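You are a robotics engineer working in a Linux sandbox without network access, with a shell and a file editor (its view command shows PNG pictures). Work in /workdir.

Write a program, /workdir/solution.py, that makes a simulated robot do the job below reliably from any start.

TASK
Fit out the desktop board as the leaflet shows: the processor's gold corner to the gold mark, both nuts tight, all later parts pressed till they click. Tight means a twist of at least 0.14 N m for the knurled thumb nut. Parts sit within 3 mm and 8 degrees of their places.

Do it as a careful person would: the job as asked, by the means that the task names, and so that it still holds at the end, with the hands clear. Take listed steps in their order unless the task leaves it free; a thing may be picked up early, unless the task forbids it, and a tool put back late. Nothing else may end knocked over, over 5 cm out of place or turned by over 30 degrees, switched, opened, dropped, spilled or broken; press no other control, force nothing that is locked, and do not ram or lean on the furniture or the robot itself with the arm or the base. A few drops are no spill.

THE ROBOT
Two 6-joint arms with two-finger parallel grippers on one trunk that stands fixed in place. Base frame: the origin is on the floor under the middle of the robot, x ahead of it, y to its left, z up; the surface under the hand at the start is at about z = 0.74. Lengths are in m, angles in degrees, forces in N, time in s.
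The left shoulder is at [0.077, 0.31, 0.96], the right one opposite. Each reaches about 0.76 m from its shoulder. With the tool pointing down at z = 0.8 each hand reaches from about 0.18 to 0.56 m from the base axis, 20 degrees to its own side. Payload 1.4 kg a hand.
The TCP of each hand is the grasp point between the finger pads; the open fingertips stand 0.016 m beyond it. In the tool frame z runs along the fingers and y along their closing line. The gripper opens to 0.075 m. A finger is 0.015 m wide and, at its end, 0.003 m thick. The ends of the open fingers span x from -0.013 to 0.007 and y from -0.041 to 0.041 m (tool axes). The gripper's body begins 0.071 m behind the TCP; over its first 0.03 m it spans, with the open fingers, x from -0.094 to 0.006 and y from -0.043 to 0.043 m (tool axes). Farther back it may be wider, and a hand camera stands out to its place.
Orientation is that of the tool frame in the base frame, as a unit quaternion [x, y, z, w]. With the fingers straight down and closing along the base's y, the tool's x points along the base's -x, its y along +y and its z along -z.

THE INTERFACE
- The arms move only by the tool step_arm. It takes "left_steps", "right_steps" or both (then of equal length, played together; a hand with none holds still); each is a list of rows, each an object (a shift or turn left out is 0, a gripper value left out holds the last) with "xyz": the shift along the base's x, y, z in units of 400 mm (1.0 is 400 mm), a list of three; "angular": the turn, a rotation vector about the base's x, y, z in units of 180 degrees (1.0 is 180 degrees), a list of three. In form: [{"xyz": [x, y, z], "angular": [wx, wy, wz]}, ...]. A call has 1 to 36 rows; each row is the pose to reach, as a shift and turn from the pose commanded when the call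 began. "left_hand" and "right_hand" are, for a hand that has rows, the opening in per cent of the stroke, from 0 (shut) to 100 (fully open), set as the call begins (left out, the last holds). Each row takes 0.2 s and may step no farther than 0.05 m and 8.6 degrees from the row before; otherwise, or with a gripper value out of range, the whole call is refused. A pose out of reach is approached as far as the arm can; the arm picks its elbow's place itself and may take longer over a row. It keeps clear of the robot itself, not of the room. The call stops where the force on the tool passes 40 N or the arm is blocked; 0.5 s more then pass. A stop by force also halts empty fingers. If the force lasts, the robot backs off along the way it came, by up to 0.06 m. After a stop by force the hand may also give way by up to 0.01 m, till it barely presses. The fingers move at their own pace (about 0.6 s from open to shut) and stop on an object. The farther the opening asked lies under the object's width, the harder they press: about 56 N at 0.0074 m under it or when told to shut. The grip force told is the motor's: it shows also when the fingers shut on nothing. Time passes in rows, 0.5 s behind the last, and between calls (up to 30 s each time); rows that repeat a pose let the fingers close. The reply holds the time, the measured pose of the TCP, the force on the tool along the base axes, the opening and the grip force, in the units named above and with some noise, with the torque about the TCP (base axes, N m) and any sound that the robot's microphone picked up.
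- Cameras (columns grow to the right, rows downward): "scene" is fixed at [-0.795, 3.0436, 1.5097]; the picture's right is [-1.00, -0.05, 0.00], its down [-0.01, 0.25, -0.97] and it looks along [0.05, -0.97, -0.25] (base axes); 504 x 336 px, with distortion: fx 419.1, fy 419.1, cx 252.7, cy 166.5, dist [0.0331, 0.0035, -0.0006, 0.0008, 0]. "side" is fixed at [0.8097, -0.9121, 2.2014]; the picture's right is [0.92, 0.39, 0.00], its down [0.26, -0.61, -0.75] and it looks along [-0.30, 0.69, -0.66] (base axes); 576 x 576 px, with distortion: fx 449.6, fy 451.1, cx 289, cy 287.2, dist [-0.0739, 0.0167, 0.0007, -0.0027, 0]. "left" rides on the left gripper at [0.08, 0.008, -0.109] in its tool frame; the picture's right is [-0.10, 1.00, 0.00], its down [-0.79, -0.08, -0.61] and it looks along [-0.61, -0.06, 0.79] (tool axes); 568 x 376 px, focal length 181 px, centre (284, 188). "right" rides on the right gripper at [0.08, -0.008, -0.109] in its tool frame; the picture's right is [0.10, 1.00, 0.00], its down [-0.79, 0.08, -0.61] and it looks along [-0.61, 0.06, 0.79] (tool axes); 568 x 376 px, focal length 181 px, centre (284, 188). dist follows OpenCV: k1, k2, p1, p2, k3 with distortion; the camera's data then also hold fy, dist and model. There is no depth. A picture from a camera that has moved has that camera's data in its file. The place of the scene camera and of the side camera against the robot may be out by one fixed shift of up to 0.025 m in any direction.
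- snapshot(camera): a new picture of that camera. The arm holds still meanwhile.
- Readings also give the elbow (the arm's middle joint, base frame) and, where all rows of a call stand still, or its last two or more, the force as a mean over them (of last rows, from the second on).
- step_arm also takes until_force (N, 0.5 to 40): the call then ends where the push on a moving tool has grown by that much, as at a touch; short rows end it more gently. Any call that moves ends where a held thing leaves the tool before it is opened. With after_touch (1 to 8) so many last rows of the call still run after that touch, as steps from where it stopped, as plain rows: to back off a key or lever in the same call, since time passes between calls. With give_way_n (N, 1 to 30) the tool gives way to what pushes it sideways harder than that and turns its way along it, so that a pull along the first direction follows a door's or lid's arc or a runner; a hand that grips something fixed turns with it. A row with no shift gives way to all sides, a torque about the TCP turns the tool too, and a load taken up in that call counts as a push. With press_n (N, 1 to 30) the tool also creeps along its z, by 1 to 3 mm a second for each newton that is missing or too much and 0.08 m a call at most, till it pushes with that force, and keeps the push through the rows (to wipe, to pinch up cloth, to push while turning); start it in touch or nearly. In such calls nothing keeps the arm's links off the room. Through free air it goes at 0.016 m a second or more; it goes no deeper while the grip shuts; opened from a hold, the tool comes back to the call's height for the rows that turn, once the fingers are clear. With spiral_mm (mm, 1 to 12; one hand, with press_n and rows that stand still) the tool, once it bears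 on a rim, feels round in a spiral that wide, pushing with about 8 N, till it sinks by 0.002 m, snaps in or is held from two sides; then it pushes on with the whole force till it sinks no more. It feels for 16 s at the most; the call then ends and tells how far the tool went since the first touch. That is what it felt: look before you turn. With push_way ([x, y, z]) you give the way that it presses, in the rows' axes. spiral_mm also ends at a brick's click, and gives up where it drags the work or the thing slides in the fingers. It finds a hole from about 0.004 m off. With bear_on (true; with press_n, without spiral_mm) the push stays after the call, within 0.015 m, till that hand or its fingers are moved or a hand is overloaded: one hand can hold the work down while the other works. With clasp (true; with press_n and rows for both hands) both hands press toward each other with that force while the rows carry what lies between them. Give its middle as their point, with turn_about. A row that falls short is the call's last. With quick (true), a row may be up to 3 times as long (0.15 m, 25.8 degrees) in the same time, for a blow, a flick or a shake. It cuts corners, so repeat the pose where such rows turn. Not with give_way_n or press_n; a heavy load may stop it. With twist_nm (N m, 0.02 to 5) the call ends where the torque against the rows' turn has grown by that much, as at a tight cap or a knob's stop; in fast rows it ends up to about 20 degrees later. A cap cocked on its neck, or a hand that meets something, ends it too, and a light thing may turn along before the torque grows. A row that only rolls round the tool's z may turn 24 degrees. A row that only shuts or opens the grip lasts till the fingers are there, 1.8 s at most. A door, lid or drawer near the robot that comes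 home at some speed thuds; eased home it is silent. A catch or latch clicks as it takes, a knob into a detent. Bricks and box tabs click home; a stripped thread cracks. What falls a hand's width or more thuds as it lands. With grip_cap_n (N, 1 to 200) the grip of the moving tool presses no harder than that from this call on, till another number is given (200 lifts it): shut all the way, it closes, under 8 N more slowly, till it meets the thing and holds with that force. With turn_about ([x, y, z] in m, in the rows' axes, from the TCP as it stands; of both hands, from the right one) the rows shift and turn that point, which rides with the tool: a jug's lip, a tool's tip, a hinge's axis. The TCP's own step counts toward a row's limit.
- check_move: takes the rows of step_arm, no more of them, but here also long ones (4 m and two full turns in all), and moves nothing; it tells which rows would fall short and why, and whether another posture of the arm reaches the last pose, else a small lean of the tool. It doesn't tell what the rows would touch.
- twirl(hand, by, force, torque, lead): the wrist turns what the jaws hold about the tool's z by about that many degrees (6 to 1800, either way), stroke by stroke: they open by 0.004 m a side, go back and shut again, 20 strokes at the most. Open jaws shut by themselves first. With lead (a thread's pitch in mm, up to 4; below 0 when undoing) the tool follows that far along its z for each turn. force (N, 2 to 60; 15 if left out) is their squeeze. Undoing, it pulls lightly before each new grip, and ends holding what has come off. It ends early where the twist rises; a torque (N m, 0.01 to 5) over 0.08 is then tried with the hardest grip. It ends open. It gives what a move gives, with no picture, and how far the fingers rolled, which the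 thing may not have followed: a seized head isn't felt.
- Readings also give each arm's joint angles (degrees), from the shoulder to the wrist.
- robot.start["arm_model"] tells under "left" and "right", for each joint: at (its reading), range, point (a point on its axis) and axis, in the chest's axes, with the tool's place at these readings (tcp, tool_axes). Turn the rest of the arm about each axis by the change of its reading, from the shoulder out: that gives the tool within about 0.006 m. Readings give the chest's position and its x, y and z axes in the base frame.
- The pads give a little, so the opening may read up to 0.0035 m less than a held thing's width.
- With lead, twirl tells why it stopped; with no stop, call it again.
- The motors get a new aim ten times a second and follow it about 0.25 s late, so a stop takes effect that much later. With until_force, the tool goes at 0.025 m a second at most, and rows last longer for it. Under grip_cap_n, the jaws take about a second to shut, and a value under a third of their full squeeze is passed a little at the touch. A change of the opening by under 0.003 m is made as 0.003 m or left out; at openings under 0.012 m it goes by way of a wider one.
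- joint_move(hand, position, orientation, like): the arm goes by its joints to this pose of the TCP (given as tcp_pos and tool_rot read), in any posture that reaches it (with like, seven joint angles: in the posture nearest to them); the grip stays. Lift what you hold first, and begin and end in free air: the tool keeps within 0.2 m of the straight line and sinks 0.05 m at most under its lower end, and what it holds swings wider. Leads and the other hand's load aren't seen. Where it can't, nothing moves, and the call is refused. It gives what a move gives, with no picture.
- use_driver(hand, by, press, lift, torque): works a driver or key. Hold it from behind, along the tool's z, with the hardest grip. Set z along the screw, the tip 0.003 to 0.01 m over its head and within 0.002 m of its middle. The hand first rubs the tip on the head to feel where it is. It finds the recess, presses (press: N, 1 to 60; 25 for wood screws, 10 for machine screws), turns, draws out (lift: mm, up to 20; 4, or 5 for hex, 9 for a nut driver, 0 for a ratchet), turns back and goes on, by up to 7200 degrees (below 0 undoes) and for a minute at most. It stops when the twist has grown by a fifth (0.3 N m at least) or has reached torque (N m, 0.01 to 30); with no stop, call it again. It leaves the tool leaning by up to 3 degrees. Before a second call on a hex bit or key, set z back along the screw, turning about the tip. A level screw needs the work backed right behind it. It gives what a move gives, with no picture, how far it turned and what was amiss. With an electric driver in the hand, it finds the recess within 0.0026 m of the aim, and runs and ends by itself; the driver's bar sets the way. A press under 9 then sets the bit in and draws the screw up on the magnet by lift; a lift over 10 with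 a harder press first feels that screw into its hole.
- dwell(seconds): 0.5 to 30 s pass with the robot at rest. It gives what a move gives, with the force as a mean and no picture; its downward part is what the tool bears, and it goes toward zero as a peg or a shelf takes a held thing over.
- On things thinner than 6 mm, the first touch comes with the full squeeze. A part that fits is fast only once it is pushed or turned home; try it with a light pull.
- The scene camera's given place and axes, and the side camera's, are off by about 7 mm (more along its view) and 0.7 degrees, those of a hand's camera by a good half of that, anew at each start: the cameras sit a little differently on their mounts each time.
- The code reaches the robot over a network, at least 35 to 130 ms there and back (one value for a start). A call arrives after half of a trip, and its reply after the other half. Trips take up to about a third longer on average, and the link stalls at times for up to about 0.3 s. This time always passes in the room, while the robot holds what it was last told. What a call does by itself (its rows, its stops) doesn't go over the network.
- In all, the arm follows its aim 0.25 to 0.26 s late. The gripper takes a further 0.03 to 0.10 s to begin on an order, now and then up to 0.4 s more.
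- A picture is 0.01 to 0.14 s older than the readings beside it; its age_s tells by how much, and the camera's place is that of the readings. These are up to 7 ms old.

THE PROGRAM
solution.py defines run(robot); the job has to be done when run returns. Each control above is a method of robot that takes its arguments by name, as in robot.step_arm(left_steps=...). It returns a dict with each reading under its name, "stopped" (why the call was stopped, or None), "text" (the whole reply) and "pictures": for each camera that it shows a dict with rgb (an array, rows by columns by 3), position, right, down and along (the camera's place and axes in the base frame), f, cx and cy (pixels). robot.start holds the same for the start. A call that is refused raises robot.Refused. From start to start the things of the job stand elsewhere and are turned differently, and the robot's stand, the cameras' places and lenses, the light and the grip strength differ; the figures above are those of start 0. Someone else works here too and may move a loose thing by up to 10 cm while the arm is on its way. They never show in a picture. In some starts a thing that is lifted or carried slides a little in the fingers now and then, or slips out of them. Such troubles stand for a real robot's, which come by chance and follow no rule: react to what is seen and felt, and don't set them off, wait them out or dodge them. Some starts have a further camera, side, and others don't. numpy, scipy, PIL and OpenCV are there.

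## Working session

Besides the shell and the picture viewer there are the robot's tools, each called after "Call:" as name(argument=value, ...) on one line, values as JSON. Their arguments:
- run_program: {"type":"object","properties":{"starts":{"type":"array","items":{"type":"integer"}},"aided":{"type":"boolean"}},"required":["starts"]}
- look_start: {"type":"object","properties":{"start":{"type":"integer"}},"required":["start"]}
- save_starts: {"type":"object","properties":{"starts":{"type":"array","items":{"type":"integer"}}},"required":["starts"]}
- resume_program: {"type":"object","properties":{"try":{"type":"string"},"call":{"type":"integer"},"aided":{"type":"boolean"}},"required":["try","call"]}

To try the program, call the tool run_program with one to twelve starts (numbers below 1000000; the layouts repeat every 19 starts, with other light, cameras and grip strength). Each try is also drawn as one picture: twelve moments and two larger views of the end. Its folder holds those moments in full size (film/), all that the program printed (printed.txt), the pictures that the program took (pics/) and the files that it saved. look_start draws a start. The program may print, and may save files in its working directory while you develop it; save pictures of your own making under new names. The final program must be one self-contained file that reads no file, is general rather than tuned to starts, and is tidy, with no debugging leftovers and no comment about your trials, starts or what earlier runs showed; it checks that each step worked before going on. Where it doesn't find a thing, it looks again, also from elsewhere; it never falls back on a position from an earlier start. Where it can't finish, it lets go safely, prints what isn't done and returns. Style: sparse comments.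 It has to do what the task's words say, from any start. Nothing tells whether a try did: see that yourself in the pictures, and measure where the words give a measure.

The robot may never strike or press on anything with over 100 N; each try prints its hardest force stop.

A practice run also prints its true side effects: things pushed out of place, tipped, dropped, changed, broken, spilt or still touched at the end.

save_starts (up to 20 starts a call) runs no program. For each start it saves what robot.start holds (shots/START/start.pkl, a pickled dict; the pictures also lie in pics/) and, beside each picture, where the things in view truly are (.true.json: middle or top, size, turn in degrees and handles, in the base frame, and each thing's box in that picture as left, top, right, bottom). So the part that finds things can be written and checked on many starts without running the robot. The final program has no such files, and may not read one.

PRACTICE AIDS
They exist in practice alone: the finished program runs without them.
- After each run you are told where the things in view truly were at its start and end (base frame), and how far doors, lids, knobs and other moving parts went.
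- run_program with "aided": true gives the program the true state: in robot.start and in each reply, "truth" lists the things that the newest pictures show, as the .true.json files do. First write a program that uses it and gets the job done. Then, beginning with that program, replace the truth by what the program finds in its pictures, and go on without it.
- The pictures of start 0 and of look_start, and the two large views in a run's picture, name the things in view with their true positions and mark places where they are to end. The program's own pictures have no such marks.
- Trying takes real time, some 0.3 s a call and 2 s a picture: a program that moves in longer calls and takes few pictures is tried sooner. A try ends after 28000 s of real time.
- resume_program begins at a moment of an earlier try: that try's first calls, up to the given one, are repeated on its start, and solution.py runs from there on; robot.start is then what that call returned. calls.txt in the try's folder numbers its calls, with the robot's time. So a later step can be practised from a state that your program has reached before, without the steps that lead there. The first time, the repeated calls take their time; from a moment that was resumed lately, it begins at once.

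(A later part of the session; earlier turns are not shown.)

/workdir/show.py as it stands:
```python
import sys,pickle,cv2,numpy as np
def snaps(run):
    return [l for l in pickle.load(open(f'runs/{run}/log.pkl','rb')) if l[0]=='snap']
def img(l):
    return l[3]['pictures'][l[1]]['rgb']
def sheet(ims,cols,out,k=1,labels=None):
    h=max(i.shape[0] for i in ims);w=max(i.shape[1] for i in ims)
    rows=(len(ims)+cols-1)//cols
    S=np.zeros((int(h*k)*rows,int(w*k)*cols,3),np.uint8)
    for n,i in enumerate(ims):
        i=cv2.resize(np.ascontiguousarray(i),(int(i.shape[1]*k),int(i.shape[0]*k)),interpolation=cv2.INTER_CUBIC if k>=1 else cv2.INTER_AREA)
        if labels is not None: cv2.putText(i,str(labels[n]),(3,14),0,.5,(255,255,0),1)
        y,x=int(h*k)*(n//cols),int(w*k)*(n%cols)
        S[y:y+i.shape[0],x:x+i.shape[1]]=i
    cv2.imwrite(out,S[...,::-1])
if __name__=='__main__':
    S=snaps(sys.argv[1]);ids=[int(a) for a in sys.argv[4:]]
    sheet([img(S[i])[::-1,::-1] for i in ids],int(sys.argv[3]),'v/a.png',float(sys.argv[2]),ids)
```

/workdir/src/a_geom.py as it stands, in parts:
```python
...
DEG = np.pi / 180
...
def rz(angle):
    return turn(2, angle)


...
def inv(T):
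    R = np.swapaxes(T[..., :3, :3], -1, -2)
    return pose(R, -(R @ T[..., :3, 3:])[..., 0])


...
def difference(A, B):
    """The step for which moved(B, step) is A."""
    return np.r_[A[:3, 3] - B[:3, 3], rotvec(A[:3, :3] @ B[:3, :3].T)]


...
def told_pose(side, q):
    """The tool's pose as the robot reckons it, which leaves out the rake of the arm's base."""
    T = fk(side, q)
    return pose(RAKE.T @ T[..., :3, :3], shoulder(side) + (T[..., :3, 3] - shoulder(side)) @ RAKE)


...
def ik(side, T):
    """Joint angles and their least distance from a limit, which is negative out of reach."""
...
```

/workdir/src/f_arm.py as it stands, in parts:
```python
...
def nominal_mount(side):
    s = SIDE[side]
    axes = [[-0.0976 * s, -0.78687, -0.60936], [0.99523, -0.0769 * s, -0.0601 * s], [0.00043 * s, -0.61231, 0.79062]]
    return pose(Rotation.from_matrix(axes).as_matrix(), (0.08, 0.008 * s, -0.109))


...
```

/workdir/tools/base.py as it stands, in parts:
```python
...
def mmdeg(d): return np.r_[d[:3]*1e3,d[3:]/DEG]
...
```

```bash
cd /workdir; cat > t51.py <<'E'
exec(open('tools/base.py').read())
R,G=pickle.load(open('data/true_cams.pkl','rb'))
for s,side in((2,'right'),(2,'left'),(13,'right'),(14,'right'),(1,'left'),(3,'right')):
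    print(s,side,'mount',mmdeg(difference([r for r in R if r[:2]==(s,side)][0][6],nominal_mount(side))).round(1))
    for r in sorted([r for r in R if r[:2]==(s,side)],key=lambda r:-r[3][2]):
        T=r[5]@inv(r[6]);q,room=ik(side,T);d=difference(T,told_pose(side,r[3]));Rz=rz(-r[3][0])
        print('   q',(r[3]/DEG).round(),'dq',((q-r[3])/DEG).round(1),'dp',(Rz@d[:3]*1e3).round(1),'dr',(Rz@d[3:]/DEG).round(1))
E
python t51.py
```

```text
2 right mount [ 6.7 -1.3 -3.5  0.1  0.2  0.2]
   q [19. 19.  8. 43.  2. 72.] dq [-1.   4.7 -4.1  5.2  1.7 -4.6] dp [-6.1 -3.5 -9.4] dr [0.  4.7 3.9]
   q [21. 28.  5.  7. -9. 30.] dq [-0.8  4.6 -4.3  5.4  2.1 -4.2] dp [ -2.1  -4.7 -19.4] dr [-1.9  5.4  3.6]
   q [ 32.  27.   5.  22.  15. -20.] dq [-1.8  4.3 -4.1  5.9  2.1 -4.9] dp [ -3.6 -12.7 -12.4] dr [-1.3  3.9  3.3]
   q [24. 18.  2. 46. -4.  7.] dq [-1.4  4.8 -4.5  5.5  1.9 -4.6] dp [-3.6 -7.9 -7. ] dr [-0.2  5.   3.6]
   q [-11.  32.   1.  57.  -2.   4.] dq [ 0.2  5.1 -5.6  6.   1.3 -3.3] dp [-1.5  3.1  0.1] dr [1.6 4.6 3.5]
   q [ 33.  30.  -6.  52.   3. -61.] dq [-1.8  4.4 -4.4  5.8  1.6 -5.1] dp [ -3.6 -10.9  -7. ] dr [0.1 4.6 3.5]
   q [ 35.  40. -13.  63.  -1.   5.] dq [-1.8  4.7 -5.6  6.5  1.6 -5.1] dp [ -5.3 -12.7   0.2] dr [1.3 4.8 3.2]
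2 left mount [ 6.6  0.4 -6.5 -0.2 -0.1  0.2]
   q [ 1. 27.  7. 55.  1. -1.] dq [ 0.2  1.4 -0.4  0.6 -0.2  0.2] dp [-0.6  0.7  0.2] dr [-0.2  0.5 -0.1]
   q [-26.  24.   1.  48.  -1. -77.] dq [ 0.1  1.5 -0.6  1.  -0.2  0.2] dp [-1.8  0.4 -1.8] dr [ 0.2  1.  -0.1]
   q [-27.  35.  -4.  15.  12. -33.] dq [-0.1  1.2 -0.   0.5 -0.3  0.3] dp [-1.8 -1.1 -3.5] dr [ 0.4  0.8 -0.5]
   q [-38.  34.  -5.  27. -12.  17.] dq [ 0.3  1.1 -0.   0.6  0.   0.2] dp [-2.6  3.9 -3.4] dr [0.7 0.9 0.2]
   q [-36.  30. -15.  52.   9. -19.] dq [ 0.3  1.2 -0.1  0.5 -0.6  0.6] dp [-1.8  1.  -2.1] dr [ 0.3  0.8 -0.5]
   q [-40.  42. -17.  64.   0.  -1.] dq [ 0.5  1.3 -0.5  0.8 -0.2  0.4] dp [-1.8  4.2 -0.6] dr [0.4 0.8 0.1]
   q [-38.  39. -20.  60.  -1.  54.] dq [ 0.5  1.1 -0.1  0.5 -0.2  0.5] dp [-1.8  4.2 -1.2] dr [ 0.5  0.6 -0. ]
   q [-14.  51. -31.  39.   0.  -1.] dq [-0.   1.7 -1.2  1.4 -0.2  0.1] dp [-1.2 -0.3 -1.5] dr [ 0.1  0.9 -0.2]
   q [  3.  66. -62.  65.   1.  -1.] dq [-0.2  5.2 -8.5  5.1 -0.1  0.1] dp [-0.2 -2.4  0.4] dr [-0.1  0.8 -0.3]
13 right mount [-7.7  5.6 10.8 -0.1  0.2 -0.1]
   q [23. 18.  2. 45. -3.  8.] dq [-0.1  4.  -3.6  4.5 -2.3  2.5] dp [-2.7 -5.4 -5.7] dr [-1.6  3.8 -3.3]
   q [ 23.  32.  -4.  28.  23. -34.] dq [-0.2  3.9 -4.3  5.8 -2.3  2.4] dp [ -4.8  -7.1 -10.3] dr [-1.2  5.4 -3.3]
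   q [10. 27. -4. 48.  8. 57.] dq [ 0.6  4.6 -4.9  5.6 -2.5  2.9] dp [-0.2 -1.5 -7.3] dr [-1.8  4.6 -2.9]
   q [13. 36. -6. 12.  0. 20.] dq [ 0.7  3.6 -3.7  4.7 -2.2  2.9] dp [ -0.7   2.4 -11.5] dr [ 0.3  3.6 -2.9]
   q [ 25.  34. -14.  57.   5. -69.] dq [-0.3  4.3 -5.1  5.9 -2.4  2.2] dp [-6.2 -8.9 -2.4] dr [-2.4  4.4 -2.9]
   q [-19.  46. -23.  74.   2.  -3.] dq [ 1.3  4.9 -6.9  6.5 -2.3  3.9] dp [-0.3  5.8  4.6] dr [-2.6  3.5 -2.2]
   q [ 21.  47. -24.  74.   3.  -3.] dq [ 0.2  5.  -7.1  6.8 -2.5  2.6] dp [-1.2 -4.4  4.6] dr [-3.3  3.8 -2. ]
   q [  3.  57. -48.  46.   2.  -3.] dq [  0.8  10.3 -17.9  12.7  -2.2   3.3] dp [-1.9  4.4 -6.4] dr [-0.1  4.1 -3.1]
14 right mount [-0.9 -1.5 -0.1  0.   0.4  0.4]
   q [ 27.  21.  12.  22.  20. -29.] dq [-1.   4.  -3.6  5.8 -0.8 -0.4] dp [ -5.6 -10.9 -12. ] dr [-1.3  5.1 -1.1]
   q [11. 16. 11. 43.  6. 61.] dq [-0.   4.6 -4.1  5.4 -1.2  0.4] dp [-2.4 -3.5 -7.9] dr [-1.2  4.9 -0.8]
   q [15. 25. 11.  5. -1. 21.] dq [ 0.1  3.8 -3.5  4.8 -0.7  0.3] dp [ -1.3  -1.5 -13.7] dr [-0.5  4.2 -0.7]
   q [24. 18.  3. 45. -4.  8.] dq [-0.9  4.3 -3.8  4.9 -0.6 -0.2] dp [-4.  -8.6 -6.7] dr [-1.   4.5 -1. ]
   q [ 28.  24.   2.  51.   4. -66.] dq [-1.   4.1 -3.8  5.4 -1.2 -0.2] dp [ -7.  -11.2  -4.8] dr [-1.6  4.8 -1.1]
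   q [-20.  32.  -1.  59.   0.  -1.] dq [ 1.1  4.2 -5.   5.8 -1.2  2. ] dp [-2.2  5.7  3. ] dr [-0.9  4.  -0.8]
   q [27. 34. -3. 60.  1.  0.] dq [-1.1  4.3 -4.9  6.  -1.3  0. ] dp [ -4.5 -11.1   2.1] dr [-1.7  4.5 -1. ]
1 left mount [ 2.5  0.3 -3.4 -0.2 -0.3 -0.2]
   q [-36.  30. -15.  52.   9. -19.] dq [ 0.4 -0.7  2.4 -2.1 -2.3 -0.5] dp [-1.  -4.   0.4] dr [-1.7 -1.3 -0.1]
   q [ -9.  47. -24.  73.   2.  -1.] dq [ 0.9 -0.8  3.2 -3.1 -2.  -0.3] dp [ 0.2  0.8 -2. ] dr [-1.8 -1.7  1.4]
   q [-28.  42. -26.  60.   1. -76.] dq [ 0.4 -0.8  3.2 -2.6 -2.  -0.6] dp [-1.4 -2.4  1.1] dr [-1.7 -1.1  0.4]
   q [-38.  54. -40.  44. -11.  19.] dq [ 0.5 -1.6  5.1 -3.9 -1.7 -0.6] dp [-2.6  0.1 -0.6] dr [-1.1 -1.1  0. ]
   q [ -2.  56. -42.  46.   3.  -0.] dq [ 0.8 -1.8  5.2 -3.9 -2.3 -0.1] dp [-1.7  1.   2.4] dr [-2.  -1.5 -0.3]
   q [-41.  60. -49.  80.   2.  -0.] dq [ 0.5 -2.2  6.2 -4.5 -2.2 -0.7] dp [-1.6 -1.9 -3.3] dr [-1.6 -1.3  1.3]
   q [-18.  65. -55.  46.   2.  -0.] dq [ 0.5 -3.2  8.3 -5.4 -2.2 -0.3] dp [-3.2 -0.4  1.1] dr [-1.7 -1.3 -0.5]
   q [-39.  62. -61.  80.   0.  57.] dq [ 0.5 -4.3 10.6 -6.7 -2.  -0.6] dp [-3.2 -0.9 -3.7] dr [-1.4 -1.3  0.8]
3 right mount [ 4.2 -0.1 -6.1  0.1 -0.2  0.1]
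   q [ 24.  28.   4.  32.  19. -28.] dq [ 0.9 -1.9  3.8 -5.1 -0.2 -1.6] dp [3.6 4.9 6.6] dr [-1.3 -4.6  2.2]
   q [10. 24.  3. 53.  5. 63.] dq [ 0.7 -1.7  3.3 -4.6  0.2 -2.4] dp [1.9 4.5 4.1] dr [-0.5 -4.2  3.1]
   q [13. 32.  2. 16. -2. 23.] dq [ 0.9 -2.   4.2 -5.1  0.2 -2.4] dp [-0.5  7.1 10.4] dr [-1.7 -3.8  2.9]
   q [23. 18.  1. 47. -4.  8.] dq [ 0.8 -1.9  3.5 -4.5  0.4 -1.8] dp [3.1 5.4 5.6] dr [-0.9 -3.8  2.6]
   q [24. 35. -3. 63. -0.  3.] dq [ 1.2 -1.9  4.  -5.5  0.6 -2.1] dp [ 5.1  6.6 -1.6] dr [ 0.3 -4.3  3.3]
   q [-19.  35.  -4.  64.  -1.   4.] dq [-0.2 -1.7  3.8 -5.5  0.  -3.1] dp [ 6.  -2.9 -1.8] dr [ 0.5 -4.3  2.9]
   q [ 25.  31.  -6.  60.   5. -69.] dq [ 0.9 -2.3  4.7 -5.8  0.  -1.6] dp [5.6 6.  2.8] dr [-0.6 -4.5  2.6]
   q [  4.  60. -49.  54.  -0.   3.] dq [ 0.5 -5.1 11.2 -8.7  0.3 -2.5] dp [-0.9  4.2  5.6] dr [-0.9 -3.5  2.9]
```

```bash
cd /workdir; ls; wc -l src/*.py
```

```text
__pycache__
boards.pkl
caldata.pkl
data
dev
kin8.pkl
look.py
mk.sh
pics
poses8.pkl
pv.py
runs
sfm.py
sfm8.pkl
shots
show.py
solution.py
src
start0
t1.py
t10.py
t11.py
t12.py
t13.py
t14.py
t15.py
t16.py
t17.py
t18.py
t19.py
t2.py
t20.py
t21.py
t22.py
t23.py
t24.py
t25.py
t26.py
t3.py
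t30.py
t31.py
t32.py
t33.py
t34.py
t4.py
t40.py
t41.py
t42.py
t43.py
t44.py
t45.py
t46.py
t47.py
t48.py
t49.py
t5.py
t50.py
t51.py
t6.py
t7.py
t8.py
t9.py
tab.py
tools
v
vw.py
x1.py
x2.py
x3.py
x4.py
x5.py
x6.py
xlib.py
  158 src/a_geom.py
  131 src/b_render.py
  173 src/c_models.py
  157 src/d_track.py
  136 src/e_calib.py
   73 src/f_arm.py
   65 src/g_terrain.py
  185 src/h_find.py
   64 src/i_kinds.py
  156 src/j_scene.py
   28 src/z_dev.py
 1326 total
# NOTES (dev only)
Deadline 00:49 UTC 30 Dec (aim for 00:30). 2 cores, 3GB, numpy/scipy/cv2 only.
```

```bash
cd /workdir; cat src/a_geom.py src/e_calib.py src/f_arm.py
```

```text
"""Fits out the desktop board with two arms, guided by the two hand cameras."""
import itertools
import re

import cv2
import numpy as np
from scipy.spatial.transform import Rotation

MM = 1e-3
DEG = np.pi / 180
SIDE = {'left': 1, 'right': -1}
OTHER = {'left': 'right', 'right': 'left'}
X, Y, Z = np.eye(3)


# ---------------------------------------------------------------- geometry

def turn(axis, angle):
    """Rotation matrices about a coordinate axis, for one angle or an array of them."""
    c, s = np.cos(angle), np.sin(angle)
    R = np.zeros(np.shape(angle) + (3, 3))
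    i, j = (axis + 1) % 3, (axis + 2) % 3
    R[..., axis, axis], R[..., i, i], R[..., j, j], R[..., j, i], R[..., i, j] = 1, c, c, s, -s
    return R


def rx(angle):
    return turn(0, angle)


def ry(angle):
    return turn(1, angle)


def rz(angle):
    return turn(2, angle)


def pose(R=np.eye(3), p=(0, 0, 0)):
    T = np.zeros(np.broadcast_shapes(np.shape(R)[:-2], np.shape(p)[:-1]) + (4, 4))
    T[..., :3, :3], T[..., :3, 3], T[..., 3, 3] = R, p, 1
    return T


def inv(T):
    R = np.swapaxes(T[..., :3, :3], -1, -2)
    return pose(R, -(R @ T[..., :3, 3:])[..., 0])


def apply(T, points):
    return points @ np.swapaxes(T[..., :3, :3], -1, -2) + T[..., None, :3, 3].reshape(
        T.shape[:-2] + (1,) * (np.ndim(points) > 1) + (3,))


def rotvec(R):
    return Rotation.from_matrix(R).as_rotvec()


def rotmat(w):
    return Rotation.from_rotvec(w).as_matrix()


def moved(T, step):
    """T shifted by step[:3] and turned by step[3:] about its own origin, in the outer axes."""
    return pose(rotmat(step[3:]) @ T[:3, :3], T[:3, 3] + step[:3])


def shifted(T, shift):
    return pose(T[..., :3, :3], T[..., :3, 3] + shift)


def difference(A, B):
    """The step for which moved(B, step) is A."""
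    return np.r_[A[:3, 3] - B[:3, 3], rotvec(A[:3, :3] @ B[:3, :3].T)]


def norm(v):
    return np.linalg.norm(v, axis=-1)


def spread(shift, angle):
    """A diagonal pose covariance from standard deviations in mm and degrees."""
    return np.diag(np.r_[np.ones(3) * shift * MM, np.ones(3) * angle * DEG] ** 2)


# ---------------------------------------------------------------- arm kinematics

TOOL = np.array([[0., 0, 1], [0, 1, 0], [-1, 0, 0]])
AXES = (2, 1, 1, 1, 2, 0)
LINKS = np.array([(0.02, 0, 0), (0, 0, 0.264), (0.245, 0, 0.06), (0.074, 0, 0), (0, 0, 0), (0.1663, 0, -0.044)])
LOW = np.array([-140, -88, -76.2, -88, -88, -118]) * DEG
HIGH = np.array([140, 118, 85, 88, 88, 118]) * DEG
RAKE = ry(-1.0 * DEG)


def shoulder(side):
    return np.array([0.06, 0.3 * SIDE[side], 0.96])


def chain(side, q):
    """Tool pose, joint origins and joint axes, for one set of joint angles or an array of them."""
    p, R, origins, axes = shoulder(side) + 0 * q[..., :3], RAKE, [], []
    for j in range(6):
        R = R @ turn(AXES[j], q[..., j])
        origins.append(p)
        axes.append(R[..., AXES[j]])
        p = p + R @ LINKS[j]
    return pose(R @ TOOL, p), np.stack(origins, -2), np.stack(axes, -2)


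def fk(side, q):
    return chain(side, q)[0]


def told_pose(side, q):
    """The tool's pose as the robot reckons it, which leaves out the rake of the arm's base."""
    T = fk(side, q)
    return pose(RAKE.T @ T[..., :3, :3], shoulder(side) + (T[..., :3, 3] - shoulder(side)) @ RAKE)


def jacobian(side, q, point=None):
    T, origins, axes = chain(side, q)
    return np.vstack([np.cross(axes, (T[:3, 3] if point is None else point) - origins).T, axes.T])


def ik(side, T):
    """Joint angles and their least distance from a limit, which is negative out of reach."""
    R = RAKE.T @ T[..., :3, :3] @ TOOL.T
    w = (T[..., :3, 3] - shoulder(side)) @ RAKE - R @ LINKS[5]
    base = np.arctan2(w[..., 1], w[..., 0])
    R = rz(-base) @ R
    pitch = np.arctan2(-R[..., 2, 0], R[..., 0, 0])
    x = np.hypot(w[..., 0], w[..., 1]) - LINKS[0, 0] - LINKS[3, 0] * np.cos(pitch)
    z = w[..., 2] + LINKS[3, 0] * np.sin(pitch)
    a, b = norm(LINKS[1]), norm(LINKS[2])
    cosine = (x * x + z * z - a * a - b * b) / (2 * a * b)
    bend = np.arccos(np.clip(cosine, -1, 1))
    upper = np.arctan2(x, z) - np.arctan2(b * np.sin(bend), a + b * np.cos(bend))
    elbow = bend - np.arctan2(LINKS[2, 0], LINKS[2, 2])
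    q = np.stack([base, upper, elbow, pitch - upper - elbow, np.arcsin(np.clip(R[..., 1, 0], -1, 1)),
                  np.arctan2(-R[..., 1, 2], R[..., 1, 1])], -1)
    room = np.minimum(q - LOW, HIGH - q)
    room[..., 2] = np.minimum(0.4 * bend + np.minimum(1 - cosine, 0), HIGH[2] - elbow)
    return q, room.min(-1)


def pointing(yaw=0.0, tilt=0.0, roll=0.0):
    """Tool axes: fingers down, leaned by tilt toward the heading yaw, and rolled."""
    return rz(yaw) @ ry(-tilt) @ np.diag([-1., 1, -1]) @ rz(roll)


def weight_torque(side, q):
    T, origins, axes = chain(side, q)
    centres = np.array([origins[1:3].mean(0), origins[2:4].mean(0), 0.3 * origins[3] + 0.7 * origins[4],
                        apply(T, np.array([-0.044, 0, -0.15])), apply(T, np.array([-0.035, 0, -0.09]))])
    weights = -9.81 * np.array([1.4, 1.0, 0.45, 0.4, 0.65])[:, None] * Z
    return np.array([axes[j] @ np.cross(centres - origins[j], weights)[max(0, j - 1):].sum(0) for j in range(6)])


# ---------------------------------------------------------------- calibration of the arms

def carry(offset):
    """Maps a step about one point to the same motion about a point offset from it."""
    A = np.broadcast_to(np.eye(6), offset.shape[:-1] + (6, 6)).copy()
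    A[..., :3, 3:] = np.cross(offset[..., None, :], np.eye(3))
    return A


class Calibration:
    """Joint errors, camera mounts and the board's pose, fitted to all sightings so far.

    A joint's error is an offset plus terms in its load, its backlash and its angle."""

    JOINT_MEAN = DEG * np.ravel([[-0.12, 0.8, -0.5, -0.23, 0, -0.38], [0, 0.02, 0.18, 0.23, -0.08, 0],
                                 [-0.07, -0.06, -0.01, 0.04, -0.06, 0.02], [0.52, -0.02, 0.1, 0.26, -0.75, -0.11],
                                 [-1.08, -0.72, 0.22, -0.29, 0.36, 0], [1.84, 1.33, 0.26, 0.09, 0.87, -0.07]])
    JOINT_SD = DEG * np.ravel([[1.5, 0.4, 0.6, 2.2, 1.6, 2.2], [0.01, 0.02, 0.03, 0.12, 0.3, 1], [0.05] * 6,
                               [0.15] * 6, [0.25] * 6, [0.3] * 6])
    MOUNT_SD = np.r_[0.003, 0.003, 0.007, np.full(3, 0.3 * DEG)]
    BOARD_SD = np.r_[0.1, 0.1, 0.003, 0.05 * DEG, 0.05 * DEG, 8 * DEG]
    JITTER = DEG * np.array([0.1, 0.03, 0.04, 0.1, 0.1, 0.07])
    SIZE = len(JOINT_SD) + 6

    def __init__(self, mounts):
        self.nominal = dict(mounts, board=pose(p=(0.55, -0.05, BOARD_Z)))
        self.precision = np.diag(np.r_[np.tile(np.r_[self.JOINT_SD, self.MOUNT_SD], 2), self.BOARD_SD] ** -2)
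        self.x = self.prior = np.r_[np.tile(np.r_[self.JOINT_MEAN, np.zeros(6)], 2), np.zeros(6)]
        self.covariance = np.linalg.inv(self.precision)
        self.sightings = {side: [] for side in SIDE}
        self.fingers = {side: [] for side in SIDE}

    def columns(self, side):
        start = self.SIZE * (side == 'right')
        return slice(start, start + self.SIZE - 6), slice(start + self.SIZE - 6, start + self.SIZE)

    @staticmethod
    def terms(side, q, lag):
        swing = q - (0, 0.7, 0, 0.3, 0, 0)
        waves = np.sin(swing), 1 - np.cos(swing), np.sin(2 * swing) - 2 * np.sin(swing)
        return np.hstack([np.diag(t) for t in (np.ones(6), weight_torque(side, q), lag, *waves)])

    @property
    def board(self):
        return moved(self.nominal['board'], self.x[-6:])

    def mount(self, side):
        return self.nominal[side] @ moved(np.eye(4), self.x[self.columns(side)[1]])

    def true_angles(self, side, q, lag=np.zeros(6)):
        return q + self.terms(side, q, lag) @ self.x[self.columns(side)[0]]

    def read_angles(self, side, q, lag=np.zeros(6)):
        read = q
        for _ in range(3):
            read = read + q - self.true_angles(side, read, lag)
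        return read

    def camera_model(self, side, q, terms):
        """Cameras, and how the board's apparent pose depends on the unknowns and on the joints."""
        joints, mount = self.columns(side)
        tools, origins, axes = chain(side, q + terms @ self.x[joints])
        cameras, centre = tools @ self.mount(side), self.board[:3, 3]
        by_joint = np.concatenate([np.cross(axes, centre - origins), axes], 2).transpose(0, 2, 1)
        axes = np.zeros((len(q), 6, 6))
        axes[:, :3, :3] = axes[:, 3:, 3:] = cameras[:, :3, :3]
        J = np.zeros((len(q), 6, len(self.x)))
        J[..., joints], J[..., mount] = by_joint @ terms, carry(centre - cameras[:, :3, 3]) @ axes
        J[..., -6:] = -np.eye(6)
        return cameras, J, (by_joint * self.JITTER ** 2) @ by_joint.transpose(0, 2, 1)

    def predict(self, view):
        """Places the view's camera, and tells how uncertain the board's pose is in it."""
        terms = self.terms(view.side, view.q, view.lag)
        cameras, J, jitter = self.camera_model(view.side, view.q[None], terms[None])
        view.camera, view.tool = cameras[0], cameras[0] @ inv(self.mount(view.side))
        return J[0] @ self.covariance @ J[0].T + jitter[0] + spread(0.2, 0.02)

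    def add_board(self, view, fit):
        noise = np.linalg.inv(fit.information + np.linalg.inv(spread(30, 20))) + spread(0.15, 0.03)
        self.sightings[view.side].append((view.q, self.terms(view.side, view.q, view.lag), inv(view.camera) @ fit.T, noise))

    def add_fingers(self, side, seen, information):
        self.fingers[side].append((seen, information))

    def solve(self, rounds=2):
        for _ in range(rounds):
            H, g = self.precision.copy(), self.precision @ (self.x - self.prior)
            for side in SIDE:
                if self.sightings[side]:
                    q, terms, seen, noise = [np.array(a) for a in zip(*self.sightings[side])]
                    cameras, J, jitter = self.camera_model(side, q, terms)
                    boards, board = cameras @ seen, self.board
                    r = np.c_[boards[:, :3, 3] - board[:3, 3], rotvec(boards[:, :3, :3] @ board[:3, :3].T)]
                    W = np.linalg.inv(noise + jitter)
                    if len(r) > 5:
                        W /= 1 + np.einsum('ni,nij,nj->n', r, W, r)[:, None, None] / 20
                    H += np.einsum('nia,nib->ab', J, W @ J)
                    g += np.einsum('nia,nij,nj->a', J, W, r)
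                mount, columns = self.mount(side), self.columns(side)[1]
                J = carry(-mount[:3, 3]) @ np.kron(np.eye(2), mount[:3, :3])
                for seen, W in self.fingers[side]:
                    H[columns, columns] += J.T @ W @ J
                    g[columns] += J.T @ W @ difference(mount @ seen, np.eye(4))
            self.covariance = np.linalg.inv(H)
            self.x = self.x - self.covariance @ g


def ground_map(view, z, corner, size, pitch):
    """The picture as seen from above on the level z, with x along the rows and y down the columns."""
    x, y = np.meshgrid(*[c + np.arange(n) * pitch for c, n in zip(corner, size)])
    points = np.stack([x, y, np.full_like(x, z)], -1)
    pixels = project(view.camera, points)
    seen = ((points - view.camera[:3, 3]) @ view.camera[:3, 2] > 0.01) & (pixels > 0).all(-1)
    seen &= (pixels < (WIDTH - 1, HEIGHT - 1)).all(-1) & (sample(view.blocked, pixels) == 0)
    return sample(view.crop((0, 0, WIDTH, HEIGHT)), pixels), seen


def search_board(view):
    """Rough poses of the board in a picture, the likeliest first."""
    pitch, corner, half = 0.003, np.array([0.25, -0.42]), 50
    image, seen = ground_map(view, BOARD_Z, corner, (210, 250), pitch)
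    image[~seen] = np.median(image[seen], 0)
    found = []
    for yaw, size in itertools.product(np.arange(-15, 16, 5) * DEG, (0.9, 1.0, 1.1)):
        above = pose(np.diag([1., -1, -1]), (0, 0, pitch * FOCAL / size))
        frame = (WIDTH // 2 - half, HEIGHT // 2 - half, WIDTH // 2 + half, HEIGHT // 2 + half)
        colours, face, _, _ = render([(BOARD, pose(rz(yaw)))], above, frame)
        colours[0] = MAT
        score = cv2.matchTemplate(blur(image, 1.2), blur(shrink(colours[face], 2)[::-1], 1.2), cv2.TM_CCOEFF_NORMED)
        _, best, _, at = cv2.minMaxLoc(score)
        centre, eye = np.r_[corner + (np.add(at, half) - 0.5) * pitch, BOARD_Z], view.camera[:3, 3]
        found.append((best, pose(rz(yaw), eye + (centre - eye) / size)))
    return [T for _, T in sorted(found, key=lambda f: -f[0])]


# ---------------------------------------------------------------- driving the arms

FORWARD = DEG * np.array([0.3, 1.4, 0.8, 0.95, 1.0, 0.85])
BACKWARD = -DEG * np.array([0.35, 1.6, 1.0, 0.9, 0.85, 0.8])
STIFFNESS = np.array([66, 66, 66, 30, 9, 9.])


def read_pose(reply, side):
    return pose(Rotation.from_quat(reply[side + '_tool_rot']).as_matrix(), reply[side + '_tcp_pos'])


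def nominal_mount(side):
    s = SIDE[side]
    axes = [[-0.0976 * s, -0.78687, -0.60936], [0.99523, -0.0769 * s, -0.0601 * s], [0.00043 * s, -0.61231, 0.79062]]
    return pose(Rotation.from_matrix(axes).as_matrix(), (0.08, 0.008 * s, -0.109))


def read_angles(reply, side):
    """The joint readings, sharpened by the finer reading of the tool's position."""
    a, s = np.array(reply[side + '_joint angles']) * DEG, SIDE[side]
    q = np.array([-s * a[0], a[1], a[3] - np.pi / 2, a[4], s * (a[5] - np.pi / 2), -s * a[6]])
    J = jacobian(side, q)[:3]
    return q + J.T @ np.linalg.solve(J @ J.T + 0.01 * np.eye(3), reply[side + '_tcp_pos'] - told_pose(side, q)[:3, 3])


class Arm:
    """One arm in the terms of its own readings: what it was told, and where it has got to."""

    BACKLASH = 0.15 * DEG

    def __init__(self, robot, side):
        self.robot, self.side = robot, side
        self.q = self.aim = read_angles(robot.start, side)
        self.lag = np.zeros(6)
        self.take(robot.start)

    def take(self, reply, path=()):
        """Takes the readings. Which way each gear last turned is reckoned from the aims on the way."""
        q, last = read_angles(reply, self.side), self.q
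        for aim in list(path) + [None]:
            now = q if aim is None else np.clip(last, aim - FORWARD, aim - BACKWARD)
            if aim is None and len(path):
                now = np.where(abs(now - last) < 0.7 * DEG, np.where((now - last) * self.lag < 0, last, now), now)
            self.lag, last = np.clip(self.lag + (now - last) / self.BACKLASH, -1, 1), now
        self.q, self.reply = q, reply
        self.opening, self.force = reply[self.side + '_grip_width'], np.array(reply[self.side + '_ft_force'])

    def ramp(self, start, goal, pace=1.0):
        """Joint angles from start to goal in steps that one row allows."""
        ends = fk(self.side, np.linspace(start, goal, 9))
        length = norm(np.diff(ends[:, :3, 3], axis=0)).max() / 0.042
        angle = norm(rotvec(ends[1:, :3, :3] @ ends[:-1, :3, :3].transpose(0, 2, 1))).max() / (7.5 * DEG)
        rows = max(1, int(np.ceil(8 * max(length, angle, abs(goal - start).max() / (8 * 9 * DEG)) / pace)))
        return list(np.linspace(start, goal, rows + 1)[1:])

    def play(self, path, opening=None, **options):
        for first in range(0, len(path), 36):
            part = np.array(path[first:first + 36])
            base = told_pose(self.side, self.aim)
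            steps = [difference(T, base) for T in told_pose(self.side, part)]
            call = {self.side + '_steps': [{'xyz': list(s[:3] / 0.4), 'angular': list(s[3:] / np.pi)} for s in steps]}
            if opening is not None:
                call[self.side + '_hand'] = float(np.clip(opening / 0.075 * 100, 0, 100))
            reply = self.robot.step_arm(**call, **options)
            self.aim = part[-1]
            self.take(reply, part)
        return reply

    def picture(self):
        shot = self.robot.snapshot(camera=self.side)['pictures'][self.side]
        return View(self.side, shot['rgb'], self.q, self.lag, self.opening)
```

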